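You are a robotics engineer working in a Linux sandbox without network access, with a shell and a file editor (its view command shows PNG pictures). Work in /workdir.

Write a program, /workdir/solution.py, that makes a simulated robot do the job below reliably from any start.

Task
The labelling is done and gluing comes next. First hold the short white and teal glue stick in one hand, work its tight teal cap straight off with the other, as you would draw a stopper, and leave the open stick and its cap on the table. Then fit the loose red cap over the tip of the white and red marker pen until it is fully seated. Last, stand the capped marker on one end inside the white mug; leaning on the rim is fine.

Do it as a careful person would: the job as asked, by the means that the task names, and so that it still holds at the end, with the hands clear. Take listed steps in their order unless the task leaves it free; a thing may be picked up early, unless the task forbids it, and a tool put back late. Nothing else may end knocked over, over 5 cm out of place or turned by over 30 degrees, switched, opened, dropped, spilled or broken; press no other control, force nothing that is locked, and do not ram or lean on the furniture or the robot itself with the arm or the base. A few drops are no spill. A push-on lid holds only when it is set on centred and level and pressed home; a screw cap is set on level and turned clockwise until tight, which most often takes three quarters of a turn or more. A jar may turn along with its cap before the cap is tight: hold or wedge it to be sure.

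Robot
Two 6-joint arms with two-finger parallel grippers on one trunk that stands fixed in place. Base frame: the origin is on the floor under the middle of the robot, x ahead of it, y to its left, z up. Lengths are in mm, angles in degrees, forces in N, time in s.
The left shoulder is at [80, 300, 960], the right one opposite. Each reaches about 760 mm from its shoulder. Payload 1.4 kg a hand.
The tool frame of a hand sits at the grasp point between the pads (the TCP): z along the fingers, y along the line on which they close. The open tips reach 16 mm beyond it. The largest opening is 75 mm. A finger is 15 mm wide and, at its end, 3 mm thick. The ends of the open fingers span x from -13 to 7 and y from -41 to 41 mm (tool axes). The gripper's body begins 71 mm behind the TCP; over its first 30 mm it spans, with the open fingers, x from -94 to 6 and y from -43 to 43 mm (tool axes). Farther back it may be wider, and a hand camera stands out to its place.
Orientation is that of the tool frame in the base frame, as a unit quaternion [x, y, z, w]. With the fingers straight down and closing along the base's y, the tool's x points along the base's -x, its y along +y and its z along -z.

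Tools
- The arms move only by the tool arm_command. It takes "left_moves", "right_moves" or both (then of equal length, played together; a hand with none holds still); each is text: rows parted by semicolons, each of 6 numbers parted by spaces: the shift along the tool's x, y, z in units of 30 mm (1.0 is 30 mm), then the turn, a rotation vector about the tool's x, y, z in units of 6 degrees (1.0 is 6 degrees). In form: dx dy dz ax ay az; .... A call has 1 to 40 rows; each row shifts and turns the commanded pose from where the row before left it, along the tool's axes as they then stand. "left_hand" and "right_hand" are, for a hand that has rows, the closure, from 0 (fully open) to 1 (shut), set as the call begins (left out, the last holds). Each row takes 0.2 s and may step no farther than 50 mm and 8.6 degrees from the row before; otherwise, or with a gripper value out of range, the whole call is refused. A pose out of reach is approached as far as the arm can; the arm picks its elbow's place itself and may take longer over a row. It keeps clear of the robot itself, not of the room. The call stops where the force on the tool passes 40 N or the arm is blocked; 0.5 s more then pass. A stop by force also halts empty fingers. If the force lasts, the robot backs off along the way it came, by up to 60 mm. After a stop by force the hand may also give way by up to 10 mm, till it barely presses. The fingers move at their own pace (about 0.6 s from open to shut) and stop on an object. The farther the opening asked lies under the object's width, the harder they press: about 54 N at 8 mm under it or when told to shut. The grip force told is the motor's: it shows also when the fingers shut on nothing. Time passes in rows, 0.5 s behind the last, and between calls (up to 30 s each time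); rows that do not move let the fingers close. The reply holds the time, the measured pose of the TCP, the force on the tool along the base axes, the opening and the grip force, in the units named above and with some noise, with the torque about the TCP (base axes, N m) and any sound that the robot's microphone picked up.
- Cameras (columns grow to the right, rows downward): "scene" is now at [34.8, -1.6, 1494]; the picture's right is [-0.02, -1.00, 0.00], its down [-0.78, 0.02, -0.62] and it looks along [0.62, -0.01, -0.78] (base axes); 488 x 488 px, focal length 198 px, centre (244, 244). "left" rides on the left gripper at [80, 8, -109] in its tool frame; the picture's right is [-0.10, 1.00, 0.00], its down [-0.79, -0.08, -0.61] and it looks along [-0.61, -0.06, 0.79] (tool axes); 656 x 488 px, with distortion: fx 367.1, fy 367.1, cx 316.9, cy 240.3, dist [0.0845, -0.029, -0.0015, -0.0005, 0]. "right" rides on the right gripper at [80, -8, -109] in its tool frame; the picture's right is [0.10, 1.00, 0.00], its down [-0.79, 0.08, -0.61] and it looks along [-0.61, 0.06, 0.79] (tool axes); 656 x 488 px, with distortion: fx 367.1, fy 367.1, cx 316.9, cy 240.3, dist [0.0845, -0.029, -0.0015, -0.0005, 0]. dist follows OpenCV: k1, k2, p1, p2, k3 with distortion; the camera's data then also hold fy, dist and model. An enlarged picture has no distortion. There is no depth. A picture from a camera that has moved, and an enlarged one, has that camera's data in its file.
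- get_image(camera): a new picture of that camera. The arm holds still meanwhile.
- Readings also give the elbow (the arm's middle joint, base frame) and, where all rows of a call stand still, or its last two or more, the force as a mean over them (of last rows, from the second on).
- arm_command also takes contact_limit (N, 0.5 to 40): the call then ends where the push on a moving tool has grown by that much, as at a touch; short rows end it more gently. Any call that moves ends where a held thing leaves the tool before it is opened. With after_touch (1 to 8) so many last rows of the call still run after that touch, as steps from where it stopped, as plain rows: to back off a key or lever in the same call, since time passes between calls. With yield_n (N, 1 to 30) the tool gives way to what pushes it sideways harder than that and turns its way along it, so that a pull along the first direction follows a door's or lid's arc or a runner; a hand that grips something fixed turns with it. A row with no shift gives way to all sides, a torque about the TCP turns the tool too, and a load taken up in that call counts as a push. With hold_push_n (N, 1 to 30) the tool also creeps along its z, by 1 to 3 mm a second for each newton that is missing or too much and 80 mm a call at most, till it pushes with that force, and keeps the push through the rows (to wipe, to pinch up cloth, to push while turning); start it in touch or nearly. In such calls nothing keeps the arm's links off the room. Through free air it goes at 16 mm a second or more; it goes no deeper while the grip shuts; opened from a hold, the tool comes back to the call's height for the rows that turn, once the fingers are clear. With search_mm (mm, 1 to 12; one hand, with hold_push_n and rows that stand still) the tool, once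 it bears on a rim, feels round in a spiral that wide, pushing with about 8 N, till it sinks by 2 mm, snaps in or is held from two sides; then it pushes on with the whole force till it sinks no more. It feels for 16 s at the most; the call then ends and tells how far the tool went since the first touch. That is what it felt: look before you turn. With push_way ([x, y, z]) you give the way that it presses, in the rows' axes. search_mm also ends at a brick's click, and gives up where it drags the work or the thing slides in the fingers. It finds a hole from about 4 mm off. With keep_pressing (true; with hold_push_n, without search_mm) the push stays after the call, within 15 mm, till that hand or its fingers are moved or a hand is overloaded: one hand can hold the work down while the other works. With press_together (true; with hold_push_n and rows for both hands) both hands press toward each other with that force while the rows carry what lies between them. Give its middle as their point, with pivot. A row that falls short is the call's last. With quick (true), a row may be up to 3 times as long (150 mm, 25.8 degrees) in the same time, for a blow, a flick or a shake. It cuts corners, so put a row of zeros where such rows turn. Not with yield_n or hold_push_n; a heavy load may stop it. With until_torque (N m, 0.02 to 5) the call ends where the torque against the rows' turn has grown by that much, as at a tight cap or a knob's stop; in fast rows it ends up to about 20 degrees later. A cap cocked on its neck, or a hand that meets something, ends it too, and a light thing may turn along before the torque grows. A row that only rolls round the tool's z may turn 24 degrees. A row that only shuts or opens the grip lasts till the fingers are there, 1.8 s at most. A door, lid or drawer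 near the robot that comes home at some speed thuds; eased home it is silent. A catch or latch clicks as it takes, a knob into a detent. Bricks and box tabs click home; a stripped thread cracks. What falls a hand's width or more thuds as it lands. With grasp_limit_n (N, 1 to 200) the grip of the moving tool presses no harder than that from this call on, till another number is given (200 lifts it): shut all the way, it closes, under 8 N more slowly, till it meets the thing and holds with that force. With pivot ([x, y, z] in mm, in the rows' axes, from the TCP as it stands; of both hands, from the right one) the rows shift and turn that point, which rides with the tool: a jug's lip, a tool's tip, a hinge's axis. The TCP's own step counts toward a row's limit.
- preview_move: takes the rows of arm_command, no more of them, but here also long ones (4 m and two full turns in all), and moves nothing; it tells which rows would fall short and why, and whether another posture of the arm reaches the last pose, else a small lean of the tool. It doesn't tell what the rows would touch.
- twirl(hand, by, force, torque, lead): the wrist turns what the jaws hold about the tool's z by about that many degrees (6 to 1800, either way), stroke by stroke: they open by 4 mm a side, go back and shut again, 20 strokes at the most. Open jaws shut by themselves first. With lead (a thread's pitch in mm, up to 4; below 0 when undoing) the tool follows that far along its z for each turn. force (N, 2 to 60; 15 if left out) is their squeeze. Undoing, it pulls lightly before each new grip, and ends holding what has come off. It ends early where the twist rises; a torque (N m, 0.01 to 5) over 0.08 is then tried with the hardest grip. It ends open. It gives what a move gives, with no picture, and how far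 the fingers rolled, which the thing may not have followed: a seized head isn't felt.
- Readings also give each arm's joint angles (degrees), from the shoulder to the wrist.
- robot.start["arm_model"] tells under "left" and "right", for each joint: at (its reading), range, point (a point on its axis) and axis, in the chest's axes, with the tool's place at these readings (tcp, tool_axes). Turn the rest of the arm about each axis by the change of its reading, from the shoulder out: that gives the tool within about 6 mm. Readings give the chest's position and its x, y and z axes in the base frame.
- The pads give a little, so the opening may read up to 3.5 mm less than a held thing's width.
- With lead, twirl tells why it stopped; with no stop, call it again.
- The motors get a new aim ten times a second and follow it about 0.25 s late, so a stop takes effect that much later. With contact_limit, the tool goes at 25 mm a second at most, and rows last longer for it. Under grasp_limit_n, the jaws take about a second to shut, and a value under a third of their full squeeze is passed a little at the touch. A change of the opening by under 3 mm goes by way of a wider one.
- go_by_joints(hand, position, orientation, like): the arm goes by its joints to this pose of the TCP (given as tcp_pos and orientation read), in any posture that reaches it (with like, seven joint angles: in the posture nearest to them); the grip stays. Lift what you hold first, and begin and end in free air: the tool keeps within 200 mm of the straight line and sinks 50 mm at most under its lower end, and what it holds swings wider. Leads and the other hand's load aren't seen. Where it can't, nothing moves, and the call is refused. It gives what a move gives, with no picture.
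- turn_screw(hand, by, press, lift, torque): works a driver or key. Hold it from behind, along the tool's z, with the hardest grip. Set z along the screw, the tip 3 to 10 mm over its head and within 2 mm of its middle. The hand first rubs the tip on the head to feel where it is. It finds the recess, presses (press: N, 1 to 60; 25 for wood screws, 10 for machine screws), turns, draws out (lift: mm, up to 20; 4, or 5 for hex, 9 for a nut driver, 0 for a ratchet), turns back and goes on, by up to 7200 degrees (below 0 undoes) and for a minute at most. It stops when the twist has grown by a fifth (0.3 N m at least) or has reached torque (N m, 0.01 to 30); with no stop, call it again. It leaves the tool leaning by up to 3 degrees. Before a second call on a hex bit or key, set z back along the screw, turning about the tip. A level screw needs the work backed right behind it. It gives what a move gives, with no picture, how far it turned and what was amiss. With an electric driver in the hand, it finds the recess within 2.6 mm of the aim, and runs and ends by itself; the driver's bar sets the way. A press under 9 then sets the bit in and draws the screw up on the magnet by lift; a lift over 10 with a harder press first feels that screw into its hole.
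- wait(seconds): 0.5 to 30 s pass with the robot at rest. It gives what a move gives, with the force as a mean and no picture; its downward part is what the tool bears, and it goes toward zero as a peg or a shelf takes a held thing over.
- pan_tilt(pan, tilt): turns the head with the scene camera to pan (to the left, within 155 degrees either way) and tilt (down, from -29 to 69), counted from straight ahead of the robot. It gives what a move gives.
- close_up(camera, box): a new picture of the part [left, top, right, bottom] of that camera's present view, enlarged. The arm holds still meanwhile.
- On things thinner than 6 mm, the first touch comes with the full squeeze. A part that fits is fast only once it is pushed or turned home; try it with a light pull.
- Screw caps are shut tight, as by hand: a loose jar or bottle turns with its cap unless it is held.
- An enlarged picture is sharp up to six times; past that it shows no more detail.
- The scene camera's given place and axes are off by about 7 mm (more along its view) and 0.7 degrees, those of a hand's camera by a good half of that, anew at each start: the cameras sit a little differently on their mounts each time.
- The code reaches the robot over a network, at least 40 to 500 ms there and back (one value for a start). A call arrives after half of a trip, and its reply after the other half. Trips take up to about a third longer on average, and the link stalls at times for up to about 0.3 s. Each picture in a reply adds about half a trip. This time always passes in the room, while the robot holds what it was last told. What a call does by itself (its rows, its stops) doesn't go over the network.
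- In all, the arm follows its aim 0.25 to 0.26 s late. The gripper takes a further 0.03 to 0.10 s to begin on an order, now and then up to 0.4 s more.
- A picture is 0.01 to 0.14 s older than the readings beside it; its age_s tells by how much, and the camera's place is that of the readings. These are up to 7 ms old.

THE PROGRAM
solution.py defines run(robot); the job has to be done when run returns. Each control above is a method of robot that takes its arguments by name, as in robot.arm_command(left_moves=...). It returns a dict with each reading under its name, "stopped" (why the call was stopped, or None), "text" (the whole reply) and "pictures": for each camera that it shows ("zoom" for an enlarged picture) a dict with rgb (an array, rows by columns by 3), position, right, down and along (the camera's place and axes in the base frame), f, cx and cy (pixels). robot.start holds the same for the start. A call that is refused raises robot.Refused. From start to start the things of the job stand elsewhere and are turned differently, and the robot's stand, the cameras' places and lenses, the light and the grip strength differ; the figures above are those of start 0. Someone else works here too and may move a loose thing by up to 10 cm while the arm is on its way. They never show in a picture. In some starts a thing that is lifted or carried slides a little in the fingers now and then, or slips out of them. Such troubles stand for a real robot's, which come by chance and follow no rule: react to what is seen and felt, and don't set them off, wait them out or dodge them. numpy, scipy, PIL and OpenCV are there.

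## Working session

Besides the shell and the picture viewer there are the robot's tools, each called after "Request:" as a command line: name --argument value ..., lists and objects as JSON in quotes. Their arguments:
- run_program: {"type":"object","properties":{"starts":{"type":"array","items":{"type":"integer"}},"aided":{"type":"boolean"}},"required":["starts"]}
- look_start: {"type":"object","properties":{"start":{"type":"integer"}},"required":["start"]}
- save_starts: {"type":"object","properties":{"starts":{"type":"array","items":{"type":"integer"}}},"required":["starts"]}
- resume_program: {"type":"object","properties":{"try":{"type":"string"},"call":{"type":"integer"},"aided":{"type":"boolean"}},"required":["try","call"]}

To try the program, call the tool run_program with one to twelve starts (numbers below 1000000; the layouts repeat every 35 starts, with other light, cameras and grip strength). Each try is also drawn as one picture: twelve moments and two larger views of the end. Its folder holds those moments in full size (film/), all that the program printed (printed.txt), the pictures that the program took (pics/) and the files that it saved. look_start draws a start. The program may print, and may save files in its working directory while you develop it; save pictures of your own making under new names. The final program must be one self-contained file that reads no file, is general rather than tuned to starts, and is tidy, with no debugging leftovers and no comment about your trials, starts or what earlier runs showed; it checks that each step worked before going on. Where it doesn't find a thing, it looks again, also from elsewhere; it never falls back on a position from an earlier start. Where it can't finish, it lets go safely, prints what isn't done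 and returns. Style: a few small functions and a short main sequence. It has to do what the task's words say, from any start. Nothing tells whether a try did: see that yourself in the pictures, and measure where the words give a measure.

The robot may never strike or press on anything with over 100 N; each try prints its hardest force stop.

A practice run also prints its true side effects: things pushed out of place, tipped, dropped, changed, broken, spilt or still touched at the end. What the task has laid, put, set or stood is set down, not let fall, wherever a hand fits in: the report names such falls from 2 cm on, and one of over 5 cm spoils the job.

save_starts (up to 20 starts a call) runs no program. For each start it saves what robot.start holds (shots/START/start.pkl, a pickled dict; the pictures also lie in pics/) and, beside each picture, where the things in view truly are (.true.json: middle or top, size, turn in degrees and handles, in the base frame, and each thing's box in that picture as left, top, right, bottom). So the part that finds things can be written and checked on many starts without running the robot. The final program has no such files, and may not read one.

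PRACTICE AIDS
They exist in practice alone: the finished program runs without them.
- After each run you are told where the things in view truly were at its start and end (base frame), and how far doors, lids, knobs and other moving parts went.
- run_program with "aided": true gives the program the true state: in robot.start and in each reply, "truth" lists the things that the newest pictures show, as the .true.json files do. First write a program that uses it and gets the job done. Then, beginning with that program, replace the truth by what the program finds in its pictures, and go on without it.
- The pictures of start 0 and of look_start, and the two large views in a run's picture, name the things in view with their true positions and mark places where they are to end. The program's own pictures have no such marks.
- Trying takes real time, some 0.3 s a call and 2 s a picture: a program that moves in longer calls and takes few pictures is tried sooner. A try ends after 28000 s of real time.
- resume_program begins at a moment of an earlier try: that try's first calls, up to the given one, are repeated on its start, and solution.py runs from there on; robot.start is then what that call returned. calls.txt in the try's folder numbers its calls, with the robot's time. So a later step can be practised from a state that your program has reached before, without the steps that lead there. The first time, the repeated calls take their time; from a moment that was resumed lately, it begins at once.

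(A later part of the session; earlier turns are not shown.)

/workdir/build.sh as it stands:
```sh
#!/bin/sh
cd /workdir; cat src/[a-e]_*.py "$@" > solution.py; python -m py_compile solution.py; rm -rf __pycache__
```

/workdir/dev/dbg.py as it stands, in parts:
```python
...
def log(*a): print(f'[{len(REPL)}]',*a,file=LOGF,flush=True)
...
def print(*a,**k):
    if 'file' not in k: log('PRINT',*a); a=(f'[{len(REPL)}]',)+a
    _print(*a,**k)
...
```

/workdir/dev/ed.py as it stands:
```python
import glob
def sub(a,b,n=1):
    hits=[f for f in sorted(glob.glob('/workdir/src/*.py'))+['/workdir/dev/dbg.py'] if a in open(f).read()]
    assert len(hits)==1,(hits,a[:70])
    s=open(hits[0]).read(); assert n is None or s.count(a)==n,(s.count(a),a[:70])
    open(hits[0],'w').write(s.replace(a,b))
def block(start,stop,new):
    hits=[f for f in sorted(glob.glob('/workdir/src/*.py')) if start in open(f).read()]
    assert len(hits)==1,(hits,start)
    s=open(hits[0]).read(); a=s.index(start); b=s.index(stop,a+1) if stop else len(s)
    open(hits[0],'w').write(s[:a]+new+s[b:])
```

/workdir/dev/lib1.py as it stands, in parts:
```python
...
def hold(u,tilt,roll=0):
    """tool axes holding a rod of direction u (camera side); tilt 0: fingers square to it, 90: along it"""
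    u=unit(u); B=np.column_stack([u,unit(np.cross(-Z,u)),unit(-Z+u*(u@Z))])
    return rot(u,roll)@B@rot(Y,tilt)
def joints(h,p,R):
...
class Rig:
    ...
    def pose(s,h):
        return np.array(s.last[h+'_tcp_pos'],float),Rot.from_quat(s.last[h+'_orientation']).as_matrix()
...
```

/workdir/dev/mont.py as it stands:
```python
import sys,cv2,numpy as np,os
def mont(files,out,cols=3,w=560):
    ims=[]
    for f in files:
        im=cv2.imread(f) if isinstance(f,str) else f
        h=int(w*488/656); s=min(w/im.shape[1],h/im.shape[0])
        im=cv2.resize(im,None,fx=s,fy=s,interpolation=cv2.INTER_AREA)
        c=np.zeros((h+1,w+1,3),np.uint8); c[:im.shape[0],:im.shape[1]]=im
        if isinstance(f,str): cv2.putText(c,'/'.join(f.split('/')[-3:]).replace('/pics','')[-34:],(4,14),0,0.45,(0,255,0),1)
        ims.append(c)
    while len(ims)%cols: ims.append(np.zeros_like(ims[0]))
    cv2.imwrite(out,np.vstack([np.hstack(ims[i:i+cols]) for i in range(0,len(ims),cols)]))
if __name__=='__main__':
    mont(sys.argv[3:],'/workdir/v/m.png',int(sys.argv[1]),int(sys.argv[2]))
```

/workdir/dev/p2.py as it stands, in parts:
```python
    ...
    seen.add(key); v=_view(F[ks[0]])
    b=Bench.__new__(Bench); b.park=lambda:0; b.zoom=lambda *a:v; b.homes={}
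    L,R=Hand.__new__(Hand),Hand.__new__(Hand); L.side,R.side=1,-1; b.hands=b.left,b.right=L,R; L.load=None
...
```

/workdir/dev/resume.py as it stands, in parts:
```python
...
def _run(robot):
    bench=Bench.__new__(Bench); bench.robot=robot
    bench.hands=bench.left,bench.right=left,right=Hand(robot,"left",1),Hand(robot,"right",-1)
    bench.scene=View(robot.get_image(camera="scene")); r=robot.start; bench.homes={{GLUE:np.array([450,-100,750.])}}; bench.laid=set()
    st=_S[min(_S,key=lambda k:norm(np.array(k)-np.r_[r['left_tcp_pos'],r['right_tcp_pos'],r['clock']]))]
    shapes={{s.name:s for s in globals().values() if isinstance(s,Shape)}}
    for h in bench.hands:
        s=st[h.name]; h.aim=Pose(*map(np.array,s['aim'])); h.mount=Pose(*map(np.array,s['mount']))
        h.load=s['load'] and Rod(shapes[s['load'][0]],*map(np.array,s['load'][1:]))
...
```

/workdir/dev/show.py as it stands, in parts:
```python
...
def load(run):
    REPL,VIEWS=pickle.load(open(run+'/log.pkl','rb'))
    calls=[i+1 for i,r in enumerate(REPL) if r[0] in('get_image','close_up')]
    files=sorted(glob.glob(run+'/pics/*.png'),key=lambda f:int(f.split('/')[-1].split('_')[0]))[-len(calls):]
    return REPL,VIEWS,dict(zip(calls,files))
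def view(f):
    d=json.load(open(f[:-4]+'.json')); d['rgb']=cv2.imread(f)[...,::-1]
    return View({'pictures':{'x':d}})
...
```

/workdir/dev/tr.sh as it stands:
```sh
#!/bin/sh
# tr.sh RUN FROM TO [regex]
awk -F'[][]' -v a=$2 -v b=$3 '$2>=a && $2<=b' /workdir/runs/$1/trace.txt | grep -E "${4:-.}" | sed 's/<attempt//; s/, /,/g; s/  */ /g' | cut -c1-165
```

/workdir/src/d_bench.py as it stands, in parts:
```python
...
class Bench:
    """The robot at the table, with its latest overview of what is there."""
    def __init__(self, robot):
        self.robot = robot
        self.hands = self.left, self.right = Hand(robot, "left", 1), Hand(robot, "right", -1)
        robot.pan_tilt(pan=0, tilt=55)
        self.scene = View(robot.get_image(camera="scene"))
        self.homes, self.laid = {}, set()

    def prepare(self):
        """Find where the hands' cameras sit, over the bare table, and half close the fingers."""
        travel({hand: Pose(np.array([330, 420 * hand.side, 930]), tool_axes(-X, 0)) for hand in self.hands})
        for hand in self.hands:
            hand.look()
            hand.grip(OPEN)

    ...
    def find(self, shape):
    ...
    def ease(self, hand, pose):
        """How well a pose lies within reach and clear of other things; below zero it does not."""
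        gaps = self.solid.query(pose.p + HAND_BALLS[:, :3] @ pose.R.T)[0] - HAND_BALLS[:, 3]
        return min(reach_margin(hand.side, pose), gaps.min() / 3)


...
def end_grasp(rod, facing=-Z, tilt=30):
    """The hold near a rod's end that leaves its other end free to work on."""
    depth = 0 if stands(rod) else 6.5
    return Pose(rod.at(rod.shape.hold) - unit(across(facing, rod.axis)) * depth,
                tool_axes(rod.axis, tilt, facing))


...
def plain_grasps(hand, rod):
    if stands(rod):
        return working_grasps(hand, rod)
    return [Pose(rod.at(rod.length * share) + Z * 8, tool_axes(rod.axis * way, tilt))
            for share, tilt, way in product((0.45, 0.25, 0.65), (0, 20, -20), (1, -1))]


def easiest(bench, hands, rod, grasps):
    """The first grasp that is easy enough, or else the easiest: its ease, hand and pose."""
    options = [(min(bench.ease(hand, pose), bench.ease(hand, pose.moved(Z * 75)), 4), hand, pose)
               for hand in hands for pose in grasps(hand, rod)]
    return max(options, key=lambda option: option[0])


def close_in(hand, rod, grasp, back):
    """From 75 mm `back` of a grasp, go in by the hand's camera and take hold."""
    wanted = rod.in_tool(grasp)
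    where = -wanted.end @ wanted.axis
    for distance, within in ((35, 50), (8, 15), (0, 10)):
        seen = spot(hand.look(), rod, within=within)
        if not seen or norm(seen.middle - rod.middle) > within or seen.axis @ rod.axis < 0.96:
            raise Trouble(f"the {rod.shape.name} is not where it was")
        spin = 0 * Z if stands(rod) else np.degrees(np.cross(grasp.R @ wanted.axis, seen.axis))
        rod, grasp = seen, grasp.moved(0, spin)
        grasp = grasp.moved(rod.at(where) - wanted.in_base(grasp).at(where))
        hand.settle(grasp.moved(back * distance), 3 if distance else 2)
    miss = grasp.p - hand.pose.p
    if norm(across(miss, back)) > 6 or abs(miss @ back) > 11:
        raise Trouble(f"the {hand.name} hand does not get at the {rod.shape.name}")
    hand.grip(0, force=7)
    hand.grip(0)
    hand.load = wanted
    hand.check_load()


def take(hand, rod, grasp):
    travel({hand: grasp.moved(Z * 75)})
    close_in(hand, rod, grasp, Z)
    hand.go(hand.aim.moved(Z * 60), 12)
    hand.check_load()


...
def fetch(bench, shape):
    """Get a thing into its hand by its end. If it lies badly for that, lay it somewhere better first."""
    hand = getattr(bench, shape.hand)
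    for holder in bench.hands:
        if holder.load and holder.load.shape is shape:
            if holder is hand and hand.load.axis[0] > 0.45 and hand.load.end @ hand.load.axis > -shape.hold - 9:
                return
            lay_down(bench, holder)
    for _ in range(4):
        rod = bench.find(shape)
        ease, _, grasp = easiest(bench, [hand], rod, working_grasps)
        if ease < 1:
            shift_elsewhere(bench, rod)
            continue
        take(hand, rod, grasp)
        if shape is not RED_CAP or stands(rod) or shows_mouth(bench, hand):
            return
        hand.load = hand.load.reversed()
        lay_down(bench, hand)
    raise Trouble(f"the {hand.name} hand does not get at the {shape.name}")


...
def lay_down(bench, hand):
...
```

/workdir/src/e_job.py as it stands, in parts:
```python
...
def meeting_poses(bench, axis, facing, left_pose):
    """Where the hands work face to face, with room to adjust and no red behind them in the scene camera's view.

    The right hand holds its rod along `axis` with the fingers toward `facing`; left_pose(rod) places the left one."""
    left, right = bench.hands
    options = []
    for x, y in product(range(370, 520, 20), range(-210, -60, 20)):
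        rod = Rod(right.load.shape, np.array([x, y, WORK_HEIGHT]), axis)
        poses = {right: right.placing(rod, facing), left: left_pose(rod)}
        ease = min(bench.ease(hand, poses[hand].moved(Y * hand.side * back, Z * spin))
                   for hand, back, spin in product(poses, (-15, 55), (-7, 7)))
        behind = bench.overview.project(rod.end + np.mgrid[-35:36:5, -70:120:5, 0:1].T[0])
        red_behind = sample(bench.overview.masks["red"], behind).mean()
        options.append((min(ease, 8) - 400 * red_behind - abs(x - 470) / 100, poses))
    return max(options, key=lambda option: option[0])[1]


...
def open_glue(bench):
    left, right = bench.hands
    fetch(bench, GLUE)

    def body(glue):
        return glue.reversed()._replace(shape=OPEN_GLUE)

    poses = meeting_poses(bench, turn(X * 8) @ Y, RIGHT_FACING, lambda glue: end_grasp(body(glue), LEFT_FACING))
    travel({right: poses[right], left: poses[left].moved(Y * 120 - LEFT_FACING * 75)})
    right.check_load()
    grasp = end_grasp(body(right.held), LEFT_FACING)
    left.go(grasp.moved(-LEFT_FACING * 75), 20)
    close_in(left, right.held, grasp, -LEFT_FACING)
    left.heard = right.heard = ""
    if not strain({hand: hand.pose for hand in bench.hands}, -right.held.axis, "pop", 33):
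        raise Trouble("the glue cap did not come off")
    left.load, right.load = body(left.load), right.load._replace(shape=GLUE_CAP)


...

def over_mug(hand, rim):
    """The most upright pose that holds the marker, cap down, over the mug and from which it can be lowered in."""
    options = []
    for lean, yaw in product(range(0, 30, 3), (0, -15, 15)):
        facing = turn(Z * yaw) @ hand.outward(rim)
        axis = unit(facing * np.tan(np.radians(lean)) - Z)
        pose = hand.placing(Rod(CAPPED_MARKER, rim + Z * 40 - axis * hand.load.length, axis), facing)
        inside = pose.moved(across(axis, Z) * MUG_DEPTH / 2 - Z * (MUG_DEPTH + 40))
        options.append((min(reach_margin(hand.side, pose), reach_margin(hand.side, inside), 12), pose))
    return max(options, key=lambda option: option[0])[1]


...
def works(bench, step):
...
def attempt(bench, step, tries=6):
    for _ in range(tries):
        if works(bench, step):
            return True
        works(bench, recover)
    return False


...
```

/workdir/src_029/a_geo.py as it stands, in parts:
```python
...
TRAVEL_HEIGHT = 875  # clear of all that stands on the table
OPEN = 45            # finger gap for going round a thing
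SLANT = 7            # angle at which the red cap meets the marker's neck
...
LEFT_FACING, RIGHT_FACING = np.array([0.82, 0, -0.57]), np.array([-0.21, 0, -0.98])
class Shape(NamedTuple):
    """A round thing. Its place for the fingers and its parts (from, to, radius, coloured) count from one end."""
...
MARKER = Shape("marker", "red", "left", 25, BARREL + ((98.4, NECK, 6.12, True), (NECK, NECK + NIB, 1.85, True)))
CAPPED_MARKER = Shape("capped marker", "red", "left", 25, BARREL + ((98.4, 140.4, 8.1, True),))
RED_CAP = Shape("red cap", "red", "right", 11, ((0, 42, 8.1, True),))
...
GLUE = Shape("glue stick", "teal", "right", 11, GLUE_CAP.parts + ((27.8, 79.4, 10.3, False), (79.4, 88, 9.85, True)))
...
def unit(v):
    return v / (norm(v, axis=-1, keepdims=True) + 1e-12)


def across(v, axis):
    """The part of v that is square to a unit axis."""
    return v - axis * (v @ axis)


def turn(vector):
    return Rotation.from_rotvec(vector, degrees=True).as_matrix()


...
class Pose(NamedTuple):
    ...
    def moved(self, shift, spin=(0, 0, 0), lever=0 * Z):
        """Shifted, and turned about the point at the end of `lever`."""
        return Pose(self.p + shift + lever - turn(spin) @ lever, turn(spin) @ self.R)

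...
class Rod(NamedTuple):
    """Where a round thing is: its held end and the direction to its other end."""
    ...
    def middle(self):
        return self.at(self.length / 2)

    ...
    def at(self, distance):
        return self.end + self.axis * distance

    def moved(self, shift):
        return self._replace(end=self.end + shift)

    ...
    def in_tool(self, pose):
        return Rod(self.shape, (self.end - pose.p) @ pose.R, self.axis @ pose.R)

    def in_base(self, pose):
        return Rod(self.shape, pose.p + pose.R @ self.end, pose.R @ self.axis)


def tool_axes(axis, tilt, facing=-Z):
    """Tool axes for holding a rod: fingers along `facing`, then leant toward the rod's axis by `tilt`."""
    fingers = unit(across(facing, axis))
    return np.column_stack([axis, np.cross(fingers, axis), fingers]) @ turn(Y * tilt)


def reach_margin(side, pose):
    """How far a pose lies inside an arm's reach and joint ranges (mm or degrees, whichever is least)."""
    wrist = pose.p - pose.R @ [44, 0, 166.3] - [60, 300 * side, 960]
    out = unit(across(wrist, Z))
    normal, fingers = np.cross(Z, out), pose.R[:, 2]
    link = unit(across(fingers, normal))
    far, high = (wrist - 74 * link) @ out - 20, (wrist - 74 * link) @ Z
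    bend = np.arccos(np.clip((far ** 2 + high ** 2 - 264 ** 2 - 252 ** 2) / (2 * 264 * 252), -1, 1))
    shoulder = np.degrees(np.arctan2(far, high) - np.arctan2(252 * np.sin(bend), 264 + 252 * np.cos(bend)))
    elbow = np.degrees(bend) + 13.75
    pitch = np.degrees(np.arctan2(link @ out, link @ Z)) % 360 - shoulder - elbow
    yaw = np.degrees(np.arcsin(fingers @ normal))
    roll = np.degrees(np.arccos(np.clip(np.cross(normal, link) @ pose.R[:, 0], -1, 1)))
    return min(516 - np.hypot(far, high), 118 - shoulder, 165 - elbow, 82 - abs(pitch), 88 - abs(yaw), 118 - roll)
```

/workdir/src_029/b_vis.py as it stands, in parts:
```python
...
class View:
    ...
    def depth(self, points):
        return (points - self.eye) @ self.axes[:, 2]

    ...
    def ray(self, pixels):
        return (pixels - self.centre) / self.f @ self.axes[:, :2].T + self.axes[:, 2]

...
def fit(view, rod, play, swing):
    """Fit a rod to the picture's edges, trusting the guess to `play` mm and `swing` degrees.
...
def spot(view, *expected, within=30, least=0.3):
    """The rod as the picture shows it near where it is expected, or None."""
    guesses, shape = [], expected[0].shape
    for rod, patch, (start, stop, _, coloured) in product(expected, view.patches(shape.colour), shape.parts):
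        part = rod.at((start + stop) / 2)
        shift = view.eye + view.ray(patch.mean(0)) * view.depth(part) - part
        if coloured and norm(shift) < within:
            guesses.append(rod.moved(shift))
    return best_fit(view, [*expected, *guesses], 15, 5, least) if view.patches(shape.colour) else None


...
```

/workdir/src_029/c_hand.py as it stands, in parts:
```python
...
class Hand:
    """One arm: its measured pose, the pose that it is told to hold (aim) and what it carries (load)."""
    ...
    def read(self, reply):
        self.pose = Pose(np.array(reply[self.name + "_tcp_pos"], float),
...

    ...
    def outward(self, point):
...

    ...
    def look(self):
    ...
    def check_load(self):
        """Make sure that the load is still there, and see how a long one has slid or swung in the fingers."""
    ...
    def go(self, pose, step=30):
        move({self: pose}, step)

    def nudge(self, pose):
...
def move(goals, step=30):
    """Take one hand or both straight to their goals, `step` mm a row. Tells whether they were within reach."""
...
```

View /workdir/v/m.png

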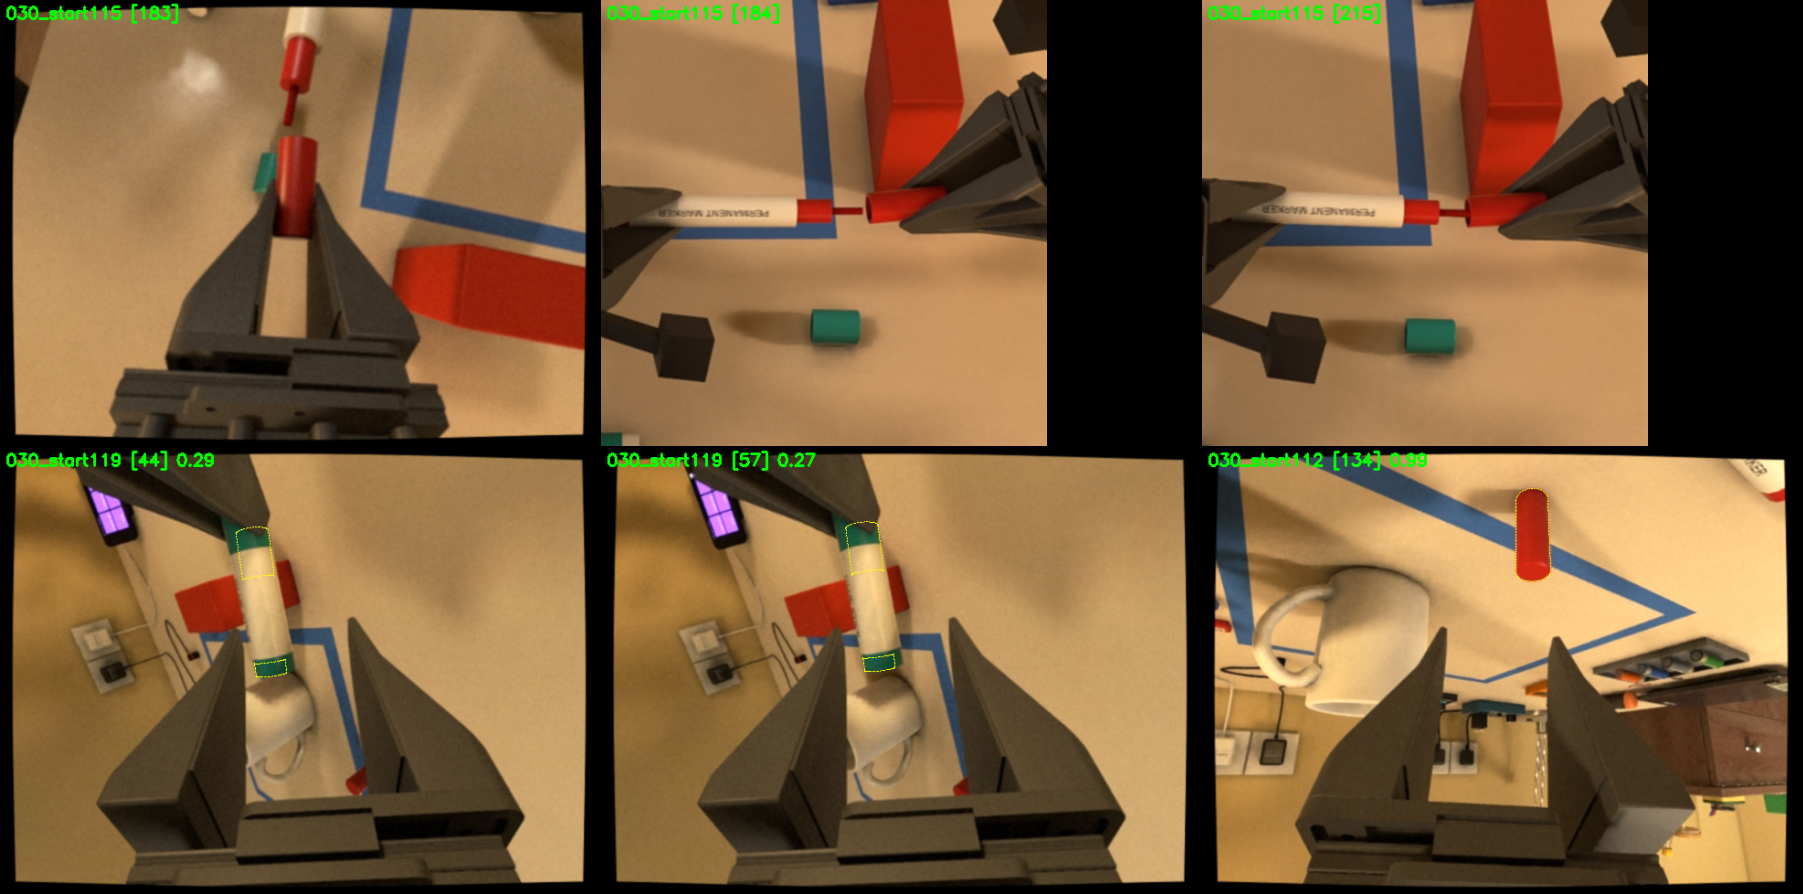

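```bash
cd /workdir && export PYTHONPATH=$PYTHONPATH:dev && cp -r src src_030 && cat > /tmp/e.py <<'E'
from ed import *
sub('''        part = rod.at((start + stop) / 2)
        shift = view.eye + view.ray(patch.mean(0)) * view.depth(part) - part
        if coloured and norm(shift) < within:
            guesses.append(rod.moved(shift))
''','''        part, ray = rod.at((start + stop) / 2), view.ray(patch.mean(0))
        shift = view.eye + ray * view.depth(part) - part
        if coloured and norm(shift) < within:
            guesses += [rod.moved(shift + unit(ray) * within * farther) for farther in (0, -0.4, 0.4)]
''')
E
python /tmp/e.py; cat > dev/v1.py <<'E'
"""first look of each close_in, refitted offline"""
from show import *
import glob,time
SH={s.name:s for s in list(globals().values()) if isinstance(s,Shape)}
out=[];tab=[]
for run in sorted(glob.glob('runs/02[39]_*')+glob.glob('runs/03*')):
    REPL,VIEWS,F=load(run); S=pickle.load(open(run+'/states.pkl','rb')); last=None; first=True
    for k,eye,axes,shape,end,axis,s in VIEWS:
        rod=Rod(Shape(*shape),end,axis); cam=REPL[k-1][1]['camera']
        if cam=='left' and shape[0]=='glue stick' and first:
            first=False; r=REPL[k-2][2]; ld=S[k]['right']['load']
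            exp=Rod(GLUE,*map(np.array,ld[1:])).in_base(Pose(np.array(r['right_tcp_pos']),Rotation.from_quat(r['right_orientation']).as_matrix()))
            v=view(F[k]); v.eye,v.axes=eye,axes; t=time.time(); q=spot(v,exp,within=70,least=0); t=time.time()-t
            out.append(f"{run[14:]}:{s:.2f}>{fit(v,q,15,5)[0]:.2f},{norm(q.middle-exp.middle):.0f}mm,{np.degrees(np.arccos(q.axis@exp.axis)):.0f}°")
        if cam!='scene' and last is not None and last.shape==rod.shape and last.middle[2]<790: tab.append((int(norm(last.middle-rod.middle)),int(np.degrees(np.arccos(last.axis@rod.axis)))))
        last=rod if cam=='scene' else None
print(*out,'t',round(t,1)); print(len(tab),sorted(tab)[-8:],sorted(t[1] for t in tab)[-8:])
E
python dev/v1.py
```

```text
13:0.59>0.60,25mm,1° 29:0.62>0.61,17mm,5° 46:0.63>0.64,9mm,6° 7:0.60>0.59,16mm,3° 100:0.64>0.63,14mm,5° 101:0.62>0.62,1mm,2° 102:0.64>0.64,10mm,4° 103:0.50>0.62,15mm,4° 104:0.63>0.63,15mm,1° 105:0.66>0.66,8mm,3° 106:0.62>0.62,7mm,4° 107:0.62>0.62,8mm,2° 108:0.65>0.65,22mm,2° 109:0.59>0.59,14mm,3° 110:0.41>0.48,14mm,3° 111:0.64>0.64,14mm,2° 112:0.63>0.62,14mm,7° 113:0.64>0.64,11mm,4° 114:0.63>0.63,6mm,3° 115:0.59>0.59,4mm,4° 116:0.63>0.63,9mm,6° 117:0.61>0.61,11mm,3° 118:0.44>0.58,24mm,0° 119:0.29>0.66,47mm,3° 120:0.63>0.62,8mm,1° 121:0.57>0.57,21mm,4° t 0.1
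91 [(30, 7), (31, 8), (31, 8), (32, 4), (32, 5), (32, 8), (33, 1), (33, 8)] [6, 6, 7, 8, 8, 8, 8, 8]
```

```bash
cd /workdir && export PYTHONPATH=$PYTHONPATH:dev && cp src_030/b_vis.py src/b_vis.py && cat > dev/m2.py <<'E'
"""tip error over the mug: truth - read, fit - read"""
from show import *
import glob
np.set_printoptions(precision=0,suppress=True)
for run in sorted(sum((glob.glob('runs/'+a+'_*') for a in sys.argv[1:]),[])):
    REPL,VIEWS,F=load(run); S=pickle.load(open(run+'/states.pkl','rb'))
    for k,eye,axes,shape,end,axis,s in VIEWS:
        rod=Rod(Shape(*shape),end,axis)
        if REPL[k-1][0]!='close_up' or shape[0]!='capped marker' or rod.middle[2]<860: continue
        r=[x[2] for x in REPL[:k] if 'left_tcp_pos' in x[2]][-1]
        exp=Rod(CAPPED_MARKER,*map(np.array,S[k]['left']['load'][1:])).in_base(Pose(np.array(r['left_tcp_pos']),Rotation.from_quat(r['left_orientation']).as_matrix()))
        T={t['name']:t for t in REPL[k-1][2].get('truth',[])}; out=[run[5:],exp.tip,'fit end',rod.end-exp.end,'tip',rod.tip-exp.tip]
        if 'marker pen cap' in T and 'marker pen' in T:
            c,m=np.array(T['marker pen cap']['centre']),np.array(T['marker pen']['centre']); a=unit(c-m); tip=c+a*21
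            out+=['true end',tip-a*140.4-exp.end,'tip',tip-exp.tip]
        print(*out); break
E
python dev/m2.py 021 022 023 030
```

```text
021_start24 [708. 119. 892.] fit end [-8.  3.  6.] tip [0. 2. 6.] true end [-4. -2. -4.] tip [ 1. -2. -4.]
021_start9 [686. 128. 894.] fit end [-12.  -3.  -5.] tip [-10.   5.  -5.] true end [ 1. -1. -5.] tip [-2.  7. -5.]
022_start0 [659.   8. 897.] fit end [-10.  -7.   4.] tip [ -4. -10.   5.] true end [-6.  2.  5.] tip [-1. -3.  6.]
022_start11 [639.   9. 895.] fit end [-6. -7.  6.] tip [8. 2. 7.] true end [-4. -3.  3.] tip [7. 7. 3.]
022_start13 [794. 213. 884.] fit end [-0.  4.  9.] tip [ 7.  7. 12.] true end [-7. -4. 16.] tip [-2. -0. 18.]
022_start24 [713. 118. 896.] fit end [-7.  7.  7.] tip [-3.  1.  7.] true end [-3.  2. -4.] tip [-1. -2. -4.]
022_start7 [740.  17. 896.] fit end [-6.  4.  8.] tip [-0.  7.  9.] true end [-1.  0. -1.] tip [ 1.  4. -1.]
023_start13 [823. 209. 893.] fit end [0. 3. 8.] tip [ 7.  8. 11.] true end [-8. -4. 15.] tip [-1.  1. 17.]
023_start29 [746. -15. 878.] fit end [-16.  13.  -3.] tip [-6.  8. -0.] true end [-7.  8.  6.] tip [1. 1. 9.]
023_start46 [639.  -2. 888.] fit end [ -9. -15.   7.] tip [ 3. -4.  8.] true end [-2. -5.  3.] tip [6. 8. 3.]
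023_start7 [763.   8. 905.] fit end [-6.  3.  9.] tip [-3.  6. 10.] true end [-0.  2. -1.] tip [ 0.  2. -1.]
030_start110 [624. 144. 885.] fit end [-5. -3.  3.] tip [-6. 16.  3.]
030_start111 [770. 127. 888.] fit end [-15.  14.  -3.] tip [-19.  11.  -4.]
030_start113 [738.  54. 888.] fit end [-12.   4.   1.] tip [-4. 12.  2.]
030_start114 [689. 129. 889.] fit end [-11.  -4.  -3.] tip [-11.   5.  -3.]
030_start116 [622.  25. 886.] fit end [-15.   8.   5.] tip [-4. 23.  5.]
030_start117 [673. -64. 891.] fit end [-13.  -8.   7.] tip [-8. -6.  7.]
030_start118 [818. 204. 894.] fit end [-8.  2.  4.] tip [5. 5. 8.]
030_start120 [671. 162. 885.] fit end [  1. -15.   2.] tip [ 4. -7.  2.]
030_start121 [770.  -4. 891.] fit end [-6. -8. -1.] tip [-6.  3. -2.]
```

```bash
cd /workdir && export PYTHONPATH=$PYTHONPATH:dev && cat > /tmp/e.py <<'E'
from ed import *
block('def reach_margin(side, pose):',None,'''def posture(side, pose):
    """How an arm takes a pose: the span of its upper arm and forearm, and the angles of its last five joints."""
    wrist = pose.p - pose.R @ [44, 0, 166.3] - [60, 300 * side, 960]
    out = unit(across(wrist, Z))
    normal, fingers = np.cross(Z, out), pose.R[:, 2]
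    link = unit(across(fingers, normal))
    far, high = (wrist - 74 * link) @ out - 20, (wrist - 74 * link) @ Z
    bend = np.arccos(np.clip((far ** 2 + high ** 2 - 264 ** 2 - 252 ** 2) / (2 * 264 * 252), -1, 1))
    shoulder = np.degrees(np.arctan2(far, high) - np.arctan2(252 * np.sin(bend), 264 + 252 * np.cos(bend)))
    elbow = np.degrees(bend) + 13.75
    pitch = np.degrees(np.arctan2(link @ out, link @ Z)) % 360 - shoulder - elbow
    yaw = np.degrees(np.arcsin(fingers @ normal))
    roll = np.degrees(np.arccos(np.clip(np.cross(normal, link) @ pose.R[:, 0], -1, 1)))
    return np.hypot(far, high), shoulder, elbow, pitch, yaw, roll


def reach_margin(side, pose):
    """How far a pose lies inside an arm's joint ranges, in degrees; 2 mm of reach count as a degree."""
    span, shoulder, elbow, pitch, yaw, roll = posture(side, pose)
    return min((SPAN - span) / 2 - 3, 118 - shoulder, 165 - elbow, 82 - abs(pitch), 88 - abs(yaw), 118 - roll)


''')
sub('''OPEN = 45 ''','''SPAN = 510           # an arm stretched farther than this reads forces that are not there
OPEN = 45 ''')
sub('''        move({self: pose}, step)
''','''        too_far = max(posture(self.side, pose)[0] - SPAN, 0)
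        move({self: pose.moved(-self.outward(pose.p) * too_far)}, step)
''')
sub('''def close_in(hand, rod, grasp, back):
    """From 75 mm `back` of a grasp, go in by the hand's camera and take hold."""''','''def close_in(hand, rod, grasp, back, doubt):
    """From 75 mm `back` of a grasp, go in by the hand's camera and take hold of a rod known to `doubt` mm."""''')
sub('''((35, 50), (8, 15), (0, 10)):
        seen = spot(hand.look(), rod, within=within)
''','''((35, doubt), (8, 15), (0, 10)):
        view = hand.look()
        farther = unit(rod.middle - view.eye) * 0.4 * within
        seen = spot(view, rod, rod.moved(-farther), rod.moved(farther), within=within)
''')
sub('close_in(hand, rod, grasp, Z)','close_in(hand, rod, grasp, Z, 55)')
sub('close_in(left, right.held, grasp, -LEFT_FACING)','close_in(left, right.held, grasp, -LEFT_FACING, 75)')
sub('''        self.homes, self.laid = {}, set()
''','''        self.homes = {}    # where each thing was first seen
        self.laid = set()  # the things that have been set down
        self.retries = 0   # failed tries of the present step; the next one is planned with wider margins
''')
sub('''        if ease < 1:
''','''        if ease < min(1 + 1.5 * bench.retries, 4):
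''')
sub('''    for _ in range(tries):
        if works(bench, step):
''','''    for retries in range(tries):
        bench.retries = retries
        if works(bench, step):
''')
sub('product(range(370, 520, 20), range(-210, -60, 20))','product(range(350, 520, 20), range(-210, -60, 20))')
sub('np.mgrid[-35:36:5, -70:120:5, 0:1]','np.mgrid[-35:clear:5, -70:120:5, 0:1]')
sub('''    left, right = bench.hands
    options = []
''','''    left, right = bench.hands
    clear = (60 if right.load.shape is RED_CAP else 40) + 10 * bench.retries
    options = []
''')
sub('''        options.append((min(reach_margin(hand.side, pose), reach_margin(hand.side, inside), 12), pose))''',
'''        options.append((min(reach_margin(hand.side, pose), reach_margin(hand.side, inside), margin), pose))''')
sub('def over_mug(hand, rim):','def over_mug(hand, rim, margin):')
sub('over_mug(hand, rim)\n','over_mug(hand, rim, 4 + 2 * bench.retries)\n')
E
python /tmp/e.py; sed -i 's/b.homes={}/b.homes={}; b.retries=int(sys.argv[2])/' dev/p2.py; sed -i 's/bench.laid=set()/bench.laid=set(); bench.retries=0/' dev/resume.py; python dev/p2.py src 0; python dev/p2.py src 2 | sed -n '2p;5p;11p'; cat > /tmp/p.py <<'E'
import glob
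for f in sorted(glob.glob('src/*.py')): exec(open(f).read())
h=Hand.__new__(Hand); h.side=1; r=Rod(CAPPED_MARKER,0*Z,-Y); h.load=r.in_tool(end_grasp(r))
for m in ((600,100),(620,200),(630,0),(685,-60),(750,0),(765,-10),(780,110),(830,200),(800,0)):
    out=[m]
    for mg in (4,8,12):
        p=over_mug(h,np.array([*m,845.]),mg); out+=['| lean',round(np.degrees(np.arccos(-h.load.in_base(p).axis[2]))),'span',round(posture(1,p)[0]),'marg',round(reach_margin(1,p))]
    print(*out)
E
python /tmp/p.py
```

```text
0 [430, -152] | [451, -140, 868] [20, 9] gap 67 pre 5 14 | 4 | 4 [430, -139, 860] [26, 8] gap 60
24 [387, -43] | [411, -100, 868] [18, 9] gap 70 pre 4 7 | 4 | 4 [390, -119, 860] [20, 7] gap 68
7 [538, -90] | [471, -100, 868] [20, 13] gap 139 pre 9 18 | -7 | 4 [510, -119, 860] [23, 13] gap 58
9 [478, 7] | [471, -100, 868] [20, 13] gap 106 pre 9 18 | -10 | 4 [450, -119, 860] [22, 11] gap 102
11 [385, -101] | [411, -100, 868] [18, 9] gap 65 pre 4 7 | 4 | 4 [390, -119, 860] [20, 7] gap 61
29 [473, -188] | [451, -160, 868] [18, 8] gap 103 pre 4 13 | 4 | 4 [450, -179, 860] [34, 14] gap 67
100 [472, -139] | [471, -120, 868] [19, 12] gap 89 pre 8 18 | 4 | 4 [450, -119, 860] [21, 11] gap 67
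101 [438, -2] | [451, -100, 868] [19, 12] gap 88 pre 8 14 | 3 | 4 [430, -119, 860] [20, 10] gap 102
103 [431, -42] | [451, -100, 868] [19, 12] gap 71 pre 8 14 | 4 | 4 [430, -119, 860] [21, 10] gap 79
104 [437, -83] | [451, -100, 868] [19, 12] gap 78 pre 8 14 | 4 | 4 [430, -99, 860] [18, 11] gap 62
106 [388, -145] | [491, -60, 868] [14, 17] gap 28 pre 14 19 | 4 | 4 [390, -139, 860] [25, 13] gap 59
108 [480, -98] | [471, -100, 868] [20, 13] gap 99 pre 9 18 | 4 | 4 [470, -119, 860] [22, 11] gap 70
24 [387, -43] | [391, -80, 868] [13, 9] gap 84 pre 4 2 | 4 | 4 [370, -119, 860] [19, 6] gap 68
11 [385, -101] | [391, -100, 868] [17, 8] gap 84 pre 3 4 | 4 | 4 [370, -119, 860] [20, 6] gap 60
106 [388, -145] | [491, -60, 868] [14, 17] gap 28 pre 14 19 | 4 | 4 [370, -159, 860] [31, 10] gap 60
(600, 100) | lean 0 span 414 marg 45 | lean 0 span 414 marg 45 | lean 0 span 414 marg 45
(620, 200) | lean 0 span 408 marg 48 | lean 0 span 408 marg 48 | lean 0 span 408 marg 48
(630, 0) | lean 0 span 475 marg 14 | lean 0 span 475 marg 14 | lean 0 span 475 marg 14
(685, -60) | lean 12 span 481 marg 12 | lean 12 span 481 marg 12 | lean 15 span 466 marg 19
(750, 0) | lean 15 span 496 marg 4 | lean 18 span 481 marg 11 | lean 21 span 468 marg 18
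(765, -10) | lean 21 span 485 marg 9 | lean 24 span 473 marg 16 | lean 27 span 462 marg 21
(780, 110) | lean 15 span 488 marg 8 | lean 18 span 474 marg 15 | lean 18 span 474 marg 15
(830, 200) | lean 21 span 491 marg 6 | lean 24 span 479 marg 12 | lean 27 span 468 marg 18
(800, 0) | lean 27 span 489 marg 7 | lean 27 span 489 marg 7 | lean 27 span 489 marg 7
```

```bash
cd /workdir && ./build.sh dev/dbg.py && export PYTHONPATH=$PYTHONPATH:dev && cat > dev/mv.py <<'E'
from show import *
import glob
np.set_printoptions(precision=0,suppress=True)
for run in sorted(glob.glob('runs/02[1239]_*')+glob.glob('runs/03*')):
    REPL,VIEWS,F=load(run); seq=[(k,Rod(Shape(*sh),e,a)) for k,_,_,sh,e,a,s in VIEWS if REPL[k-1][0]=='close_up' and s>0.7 and e[2]<800]
    g=seq[0][1]; ms=[r for k,r in seq if r.shape.name=='marker']
    if len(ms)>3 and norm(ms[3].middle-ms[1].middle)>10 and 'marker is not where' in open(run+'/printed.txt').read():
        print(run[5:],ms[1].middle[:2],(ms[3].middle-ms[1].middle)[:2],round(np.degrees(np.arctan2(ms[3].axis[0],-ms[3].axis[1]))))
E
python dev/mv.py; cat > dev/reach.py <<'E'
import glob
for f in sorted(glob.glob('src/*.py')): exec(open(f).read())
b=Bench.__new__(Bench); b.solid=cKDTree([[0,0,0]]); L,R=Hand.__new__(Hand),Hand.__new__(Hand); L.side,R.side=1,-1
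for yaw in (0,25,-25,60,-60,90):
    out=[]
    for y in (-150,-75,0,75,150,250):
        ok=[x for x in range(400,800,10) if easiest(b,[L,R],(lambda a:Rod(MARKER,np.array([x,y,758.])-a*67,a))(turn(Z*yaw)@-Y),plain_grasps)[0]>=-2]
        wk=[x for x in range(400,800,10) if easiest(b,[L],(lambda a:Rod(MARKER,np.array([x,y,758.])-a*67,a))(turn(Z*yaw)@-Y),working_grasps)[0]>=1]
        out.append(f'y{y}:{max(ok)}/{max(wk,default=0)}')
    print(yaw,*out)
E
python dev/reach.py
```

```text
021_start0 [432.  -5.] [34. -6.] -88
022_start29 [477. -44.] [ 60. -46.] 38
023_start29 [477. -44.] [ 37. -45.] -61
029_start103 [430. 105.] [63. 61.] -37
029_start107 [423. 113.] [13. 50.] -1
030_start113 [479.   5.] [-31. -72.] -13
0 y-150:570/480 y-75:570/540 y0:550/580 y75:570/610 y150:570/600 y250:570/580
25 y-150:560/0 y-75:520/0 y0:540/0 y75:580/630 y150:640/640 y250:630/660
-25 y-150:590/450 y-75:570/490 y0:530/510 y75:520/520 y150:560/520 y250:600/490
60 y-150:600/0 y-75:610/0 y0:560/0 y75:600/0 y150:620/0 y250:630/0
-60 y-150:610/0 y-75:580/0 y0:540/0 y75:610/0 y150:590/0 y250:610/0
90 y-150:620/480 y-75:590/500 y0:550/450 y75:590/400 y150:620/0 y250:640/0
```

```bash
cd /workdir && export PYTHONPATH=$PYTHONPATH:dev && cat > /tmp/e.py <<'E'
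from ed import *
sub('''    return [Pose(rod.at(rod.length * share) + Z * 8, tool_axes(rod.axis * way, tilt))
            for share, tilt, way in product((0.45, 0.25, 0.65), (0, 20, -20), (1, -1))]''',
'''    return [Pose(rod.at(rod.length * share) + Z * 7, turn(Z * skew) @ tool_axes(rod.axis * way, tilt))
            for skew, tilt, share, way in product((0, 12, -12, 24, -24), (0, 20, -20, 35, -35),
                                                  (0.45, 0.25, 0.65, 0.15), (1, -1))]''')
sub('''    hand.load = wanted
    hand.check_load()''','''    hand.load = Rod(rod.shape, across(wanted.end, Y), unit(across(wanted.axis, Y)))
    hand.check_load()''')
E
python /tmp/e.py; python dev/reach.py; cat > dev/t_far.py <<'E'

def _run(robot):
    bench=Bench(robot); left=bench.left; bench.prepare()
    for skew,tilt,share,way in ((24,35,0.15,1),(-24,-35,0.25,-1),(24,20,0.65,1)):
        rod=bench.find(MARKER)
        grasp=Pose(rod.at(rod.length * share) + Z * 7, turn(Z * skew) @ tool_axes(rod.axis * way, tilt))
        print('ease',round(bench.ease(left,grasp)),rod.middle.round())
        take(left,rod,grasp); print('gap',left.gap,left.load.end,left.load.axis)
        lay_down(bench,left)
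E
./build.sh dev/dbg.py dev/t_far.py
```

```text
0 y-150:650/480 y-75:620/540 y0:590/580 y75:620/610 y150:650/600 y250:650/580
25 y-150:640/0 y-75:600/0 y0:630/0 y75:660/630 y150:670/640 y250:670/660
-25 y-150:660/450 y-75:640/490 y0:610/510 y75:600/520 y150:640/520 y250:650/490
60 y-150:680/0 y-75:650/0 y0:650/0 y75:680/0 y150:700/0 y250:710/0
-60 y-150:680/0 y-75:650/0 y0:620/0 y75:630/0 y150:660/0 y250:690/0
90 y-150:700/480 y-75:680/500 y0:640/450 y75:680/400 y150:700/0 y250:720/0
```

Request:
run_program --starts '[10]' --aided true

```text
start 10: the program ran to its end; ended at 25 s after 16 calls; force stops 0; side effects: none; picture: runs/031_start10/film.png
truly, at the start (base frame, mm): glue stick middle [480.0, -91.0, 760.0], turned 0.0 degrees; marker pen middle [481.0, 53.0, 758.0], turned 0.0 degrees; mug middle [694.0, 144.0, 797.0], turned 164.0 degrees; glue stick cap middle [480.0, -124.0, 760.0], turned 0.0 degrees; rechargeable cell middle [629.0, 360.0, 760.0], turned -90.0 degrees; rechargeable cell middle [663.0, 360.0, 760.0], turned 90.0 degrees; obstacle block middle [660.0, -152.0, 795.0], turned 0.0 degrees; cell tray middle [680.0, 360.0, 755.0], turned -90.0 degrees; marker pen cap middle [560.0, 40.0, 771.0], turned -90.0 degrees; rechargeable cell middle [697.0, 360.0, 760.0], turned -90.0 degrees; left robot wheel middle [621.0, -544.0, 779.0], turned to -0.0 degrees (shut 0.0, open 360.0); rechargeable cell middle [731.0, 360.0, 760.0], turned 90.0 degrees; wheeled robot middle [640.0, -597.0, 814.0], turned -140.0 degrees; scale middle [705.0, 565.0, 759.0], turned -90.0 degrees
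truly, at the end (base frame, mm): glue stick middle [480.0, -91.0, 760.0], turned 0.0 degrees; marker pen middle [481.0, 53.0, 758.0], turned 0.0 degrees; mug middle [694.0, 144.0, 797.0], turned 164.0 degrees; marker pen cap middle [560.0, 40.0, 771.0], turned -90.0 degrees; left robot wheel middle [621.0, -544.0, 779.0], turned to -0.0 degrees (shut 0.0, open 360.0); wheeled robot middle [640.0, -597.0, 814.0], turned -140.0 degrees; rechargeable cell middle [629.0, 360.0, 760.0], turned -90.0 degrees; glue stick cap middle [480.0, -124.0, 760.0], turned 0.0 degrees; rechargeable cell middle [663.0, 360.0, 760.0], turned 90.0 degrees; cell tray middle [680.0, 360.0, 755.0], turned -90.0 degrees; obstacle block middle [660.0, -152.0, 795.0], turned 0.0 degrees; rechargeable cell middle [697.0, 360.0, 760.0], turned -90.0 degrees; rechargeable cell middle [731.0, 360.0, 760.0], turned 90.0 degrees; scale tare button middle [619.0, 510.0, 769.0], slid to -0.0 (shut 0.0, open 2.0); wire offcut middle [721.0, 450.0, 751.0], turned -70.0 degrees
truly, parts that move: left robot wheel turns from 0 (shut) to 360 (open) degrees: -0 at the start, -0 to -0 on the way, -0 at the end; scale tare button slides from 0 (shut) to 2 (open) mm: -0 at the start, -0 to -0 on the way, -0 at the end
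[15] ease -15 [485.  48. 753.]
[16] CRASH ^^^^^^^^^^^^^^^^
  File "solution.py", line 677, in take
    travel({hand: grasp.moved(Z * 75)})
    ~~~~~~^^^^^^^^^^^^^^^^^^^^^^^^^^^^^
  File "solution.py", line 528, in travel
    raise Trouble("a hand did not get to where it was sent")
<run_path>.Trouble: a hand did not get to where it was sent
```

```bash
cd /workdir && cat > dev/t_far.py <<'E'

def _run(robot):
    bench=Bench(robot); bench.prepare()
    for tilt,share,hands in ((35,0.15,bench.hands),(-35,0.25,[bench.right]),(-35,0.65,bench.hands)):
        rod=bench.find(MARKER)
        ease,hand,grasp=easiest(bench,hands,rod,lambda h,rod:[Pose(rod.at(rod.length * share) + Z * 7, turn(Z * skew) @ tool_axes(rod.axis * way, tilt)) for skew in (24,-24) for way in (1,-1)])
        print('ease',round(ease),hand.name,rod.middle.round())
        take(hand,rod,grasp); print('gap',hand.gap,hand.load.end,hand.load.axis)
        lay_down(bench,hand)
E
./build.sh dev/dbg.py dev/t_far.py
```

```text
(no output)
```

Request:
run_program --starts '[10]' --aided true

```text
start 10: the program ran to its end; ended at 113 s after 75 calls; force stops 0; side effects: none; picture: runs/032_start10/film.png
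truly, at the start (base frame, mm): glue stick middle [480.0, -91.0, 760.0], turned 0.0 degrees; marker pen middle [481.0, 53.0, 758.0], turned 0.0 degrees; mug middle [694.0, 144.0, 797.0], turned 164.0 degrees; glue stick cap middle [480.0, -124.0, 760.0], turned 0.0 degrees; rechargeable cell middle [629.0, 360.0, 760.0], turned -90.0 degrees; rechargeable cell middle [663.0, 360.0, 760.0], turned 90.0 degrees; obstacle block middle [660.0, -152.0, 795.0], turned 0.0 degrees; cell tray middle [680.0, 360.0, 755.0], turned -90.0 degrees; marker pen cap middle [560.0, 40.0, 771.0], turned -90.0 degrees; rechargeable cell middle [697.0, 360.0, 760.0], turned -90.0 degrees; left robot wheel middle [621.0, -544.0, 779.0], turned to -0.0 degrees (shut 0.0, open 360.0); rechargeable cell middle [731.0, 360.0, 760.0], turned 90.0 degrees; wheeled robot middle [640.0, -597.0, 814.0], turned -140.0 degrees; scale middle [705.0, 565.0, 759.0], turned -90.0 degrees
truly, at the end (base frame, mm): marker pen middle [365.0, 81.0, 758.0], turned -110.0 degrees; mug middle [694.0, 144.0, 797.0], turned 164.0 degrees; marker pen cap middle [560.0, 40.0, 771.0], turned -90.0 degrees; rechargeable cell middle [629.0, 360.0, 760.0], turned -90.0 degrees; rechargeable cell middle [663.0, 360.0, 760.0], turned 90.0 degrees; cell tray middle [680.0, 360.0, 755.0], turned -90.0 degrees; rechargeable cell middle [697.0, 360.0, 760.0], turned -90.0 degrees; rechargeable cell middle [731.0, 360.0, 760.0], turned 90.0 degrees; scale middle [705.0, 565.0, 759.0], turned -90.0 degrees; obstacle block middle [660.0, -152.0, 795.0], turned 0.0 degrees; cell tester bay spring contact middle [842.0, 364.0, 773.0], slid to -0.0 (shut 0.0, open 4.0); test button middle [851.0, 331.0, 768.0], slid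 to -0.0 (shut 0.0, open 2.0)
truly, parts that move: left robot wheel turns from 0 (shut) to 360 (open) degrees: -0 at the start, -0 to -0 on the way, -0 at the end; scale tare button slides from 0 (shut) to 2 (open) mm: -0 at the start, -0 to -0 on the way, -0 at the end; test button slides from 0 (shut) to 2 (open) mm: -0 at the start, -0 to -0 on the way, -0 at the end; cell tester bay spring contact slides from 0 (shut) to 4 (open) mm: -0 at the start, -0 to -0 on the way, -0 at the end
[15] ease 4 left [484.  48. 755.]
[37] gap 15.7 [-17.64  -0.1    0.14] [0.81 0.01 0.58]
[65] ease 4 right [408. 116. 752.]
[75] CRASH 
    ~~~~^^^^^^^^^^^^^^^^
  File "solution.py", line 678, in take
    close_in(hand, rod, grasp, Z, 55)
    ~~~~~~~~^^^^^^^^^^^^^^^^^^^^^^^^^
  File "solution.py", line 662, in close_in
    raise Trouble(f"the {rod.shape.name} is not where it was")
<run_path>.Trouble: the marker is not where it was
```

```bash
cd /workdir && export PYTHONPATH=$PYTHONPATH:dev && dev/tr.sh 032_start10 66 75 'mv r|fit|EXTRA' | cut -c1-140; python - <<'E'
import pickle
R,_=pickle.load(open('/workdir/runs/032_start10/log.pkl','rb'))
for c in range(65,76):
    for t in R[c-1][2].get('truth',[]):
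        if t['name']=='marker pen': print(c,t['centre'],t['yaw'],end='; ')
E
```

```text
[66] mv r travel<take at [424.3,-120.6,897.5] lead [-0.3,0.3,-2.5] [-0.5,0.5,0.4] F [-5.2,-2.7,-1.7] gap 45.1 marg 10
[67] mv r travel<take at [407.4,146.7,899.1] lead [0.6,2.7,-4.1] [-0.1,0.1,0.4] F [2.3,2.5,1.6] gap 45.1 marg 16
[68] mv r travel<take at [409.8,150.1,843.9] lead [-1.8,-0.7,-9.1] [-0.5,0.5,0.5] F [0.6,0.1,0.6] gap 45.1 marg 24
[70] fit marker share 0.81 OK end [408.19 190.16 743.32] axis [0.059,-0.998,-0.035]
[71] mv r nudge<settle<close_in at [408.9,156.7,782.8] lead [-0.6,-0.8,-7.5] [0.0,0.2,0.2] F [-2.1,-2.7,1.7] gap 45.1 marg 25
[72] mv r nudge<settle<close_in at [410.1,157.4,781.7] lead [-0.5,-1.6,-5.1] [-0.1,0.4,-0.2] F [0.4,2.4,0.4] gap 45.1 marg 26
[73] mv r nudge<settle<close_in at [410.0,157.4,781.7] lead [-0.4,-2.4,-2.6] [-0.3,0.5,-0.2] F [0.2,2.3,-0.2] gap 45.1 marg 26
[75] fit marker share 0.00 REJECT end [421.3 182.57 730.58] axis [0.059,-0.998,-0.035]
65 [404.0, 120.0, 758.0] 1.0; 66 [404.0, 120.0, 758.0] 1.0; 67 [404.0, 120.0, 758.0] 1.0; 68 [404.0, 120.0, 758.0] 1.0; 69 [404.0, 120.0, 758.0] 1.0; 70 [404.0, 120.0, 758.0] 1.0; 71 [365.0, 81.0, 758.0] -110.0; 72 [365.0, 81.0, 758.0] -110.0; 73 [365.0, 81.0, 758.0] -110.0; 74 [365.0, 81.0, 758.0] -110.0; 75 [365.0, 81.0, 758.0] -110.0; 
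```

```bash
cd /workdir && ./build.sh dev/dbg.py && cp -r src src_033
```

```text
(no output)
```

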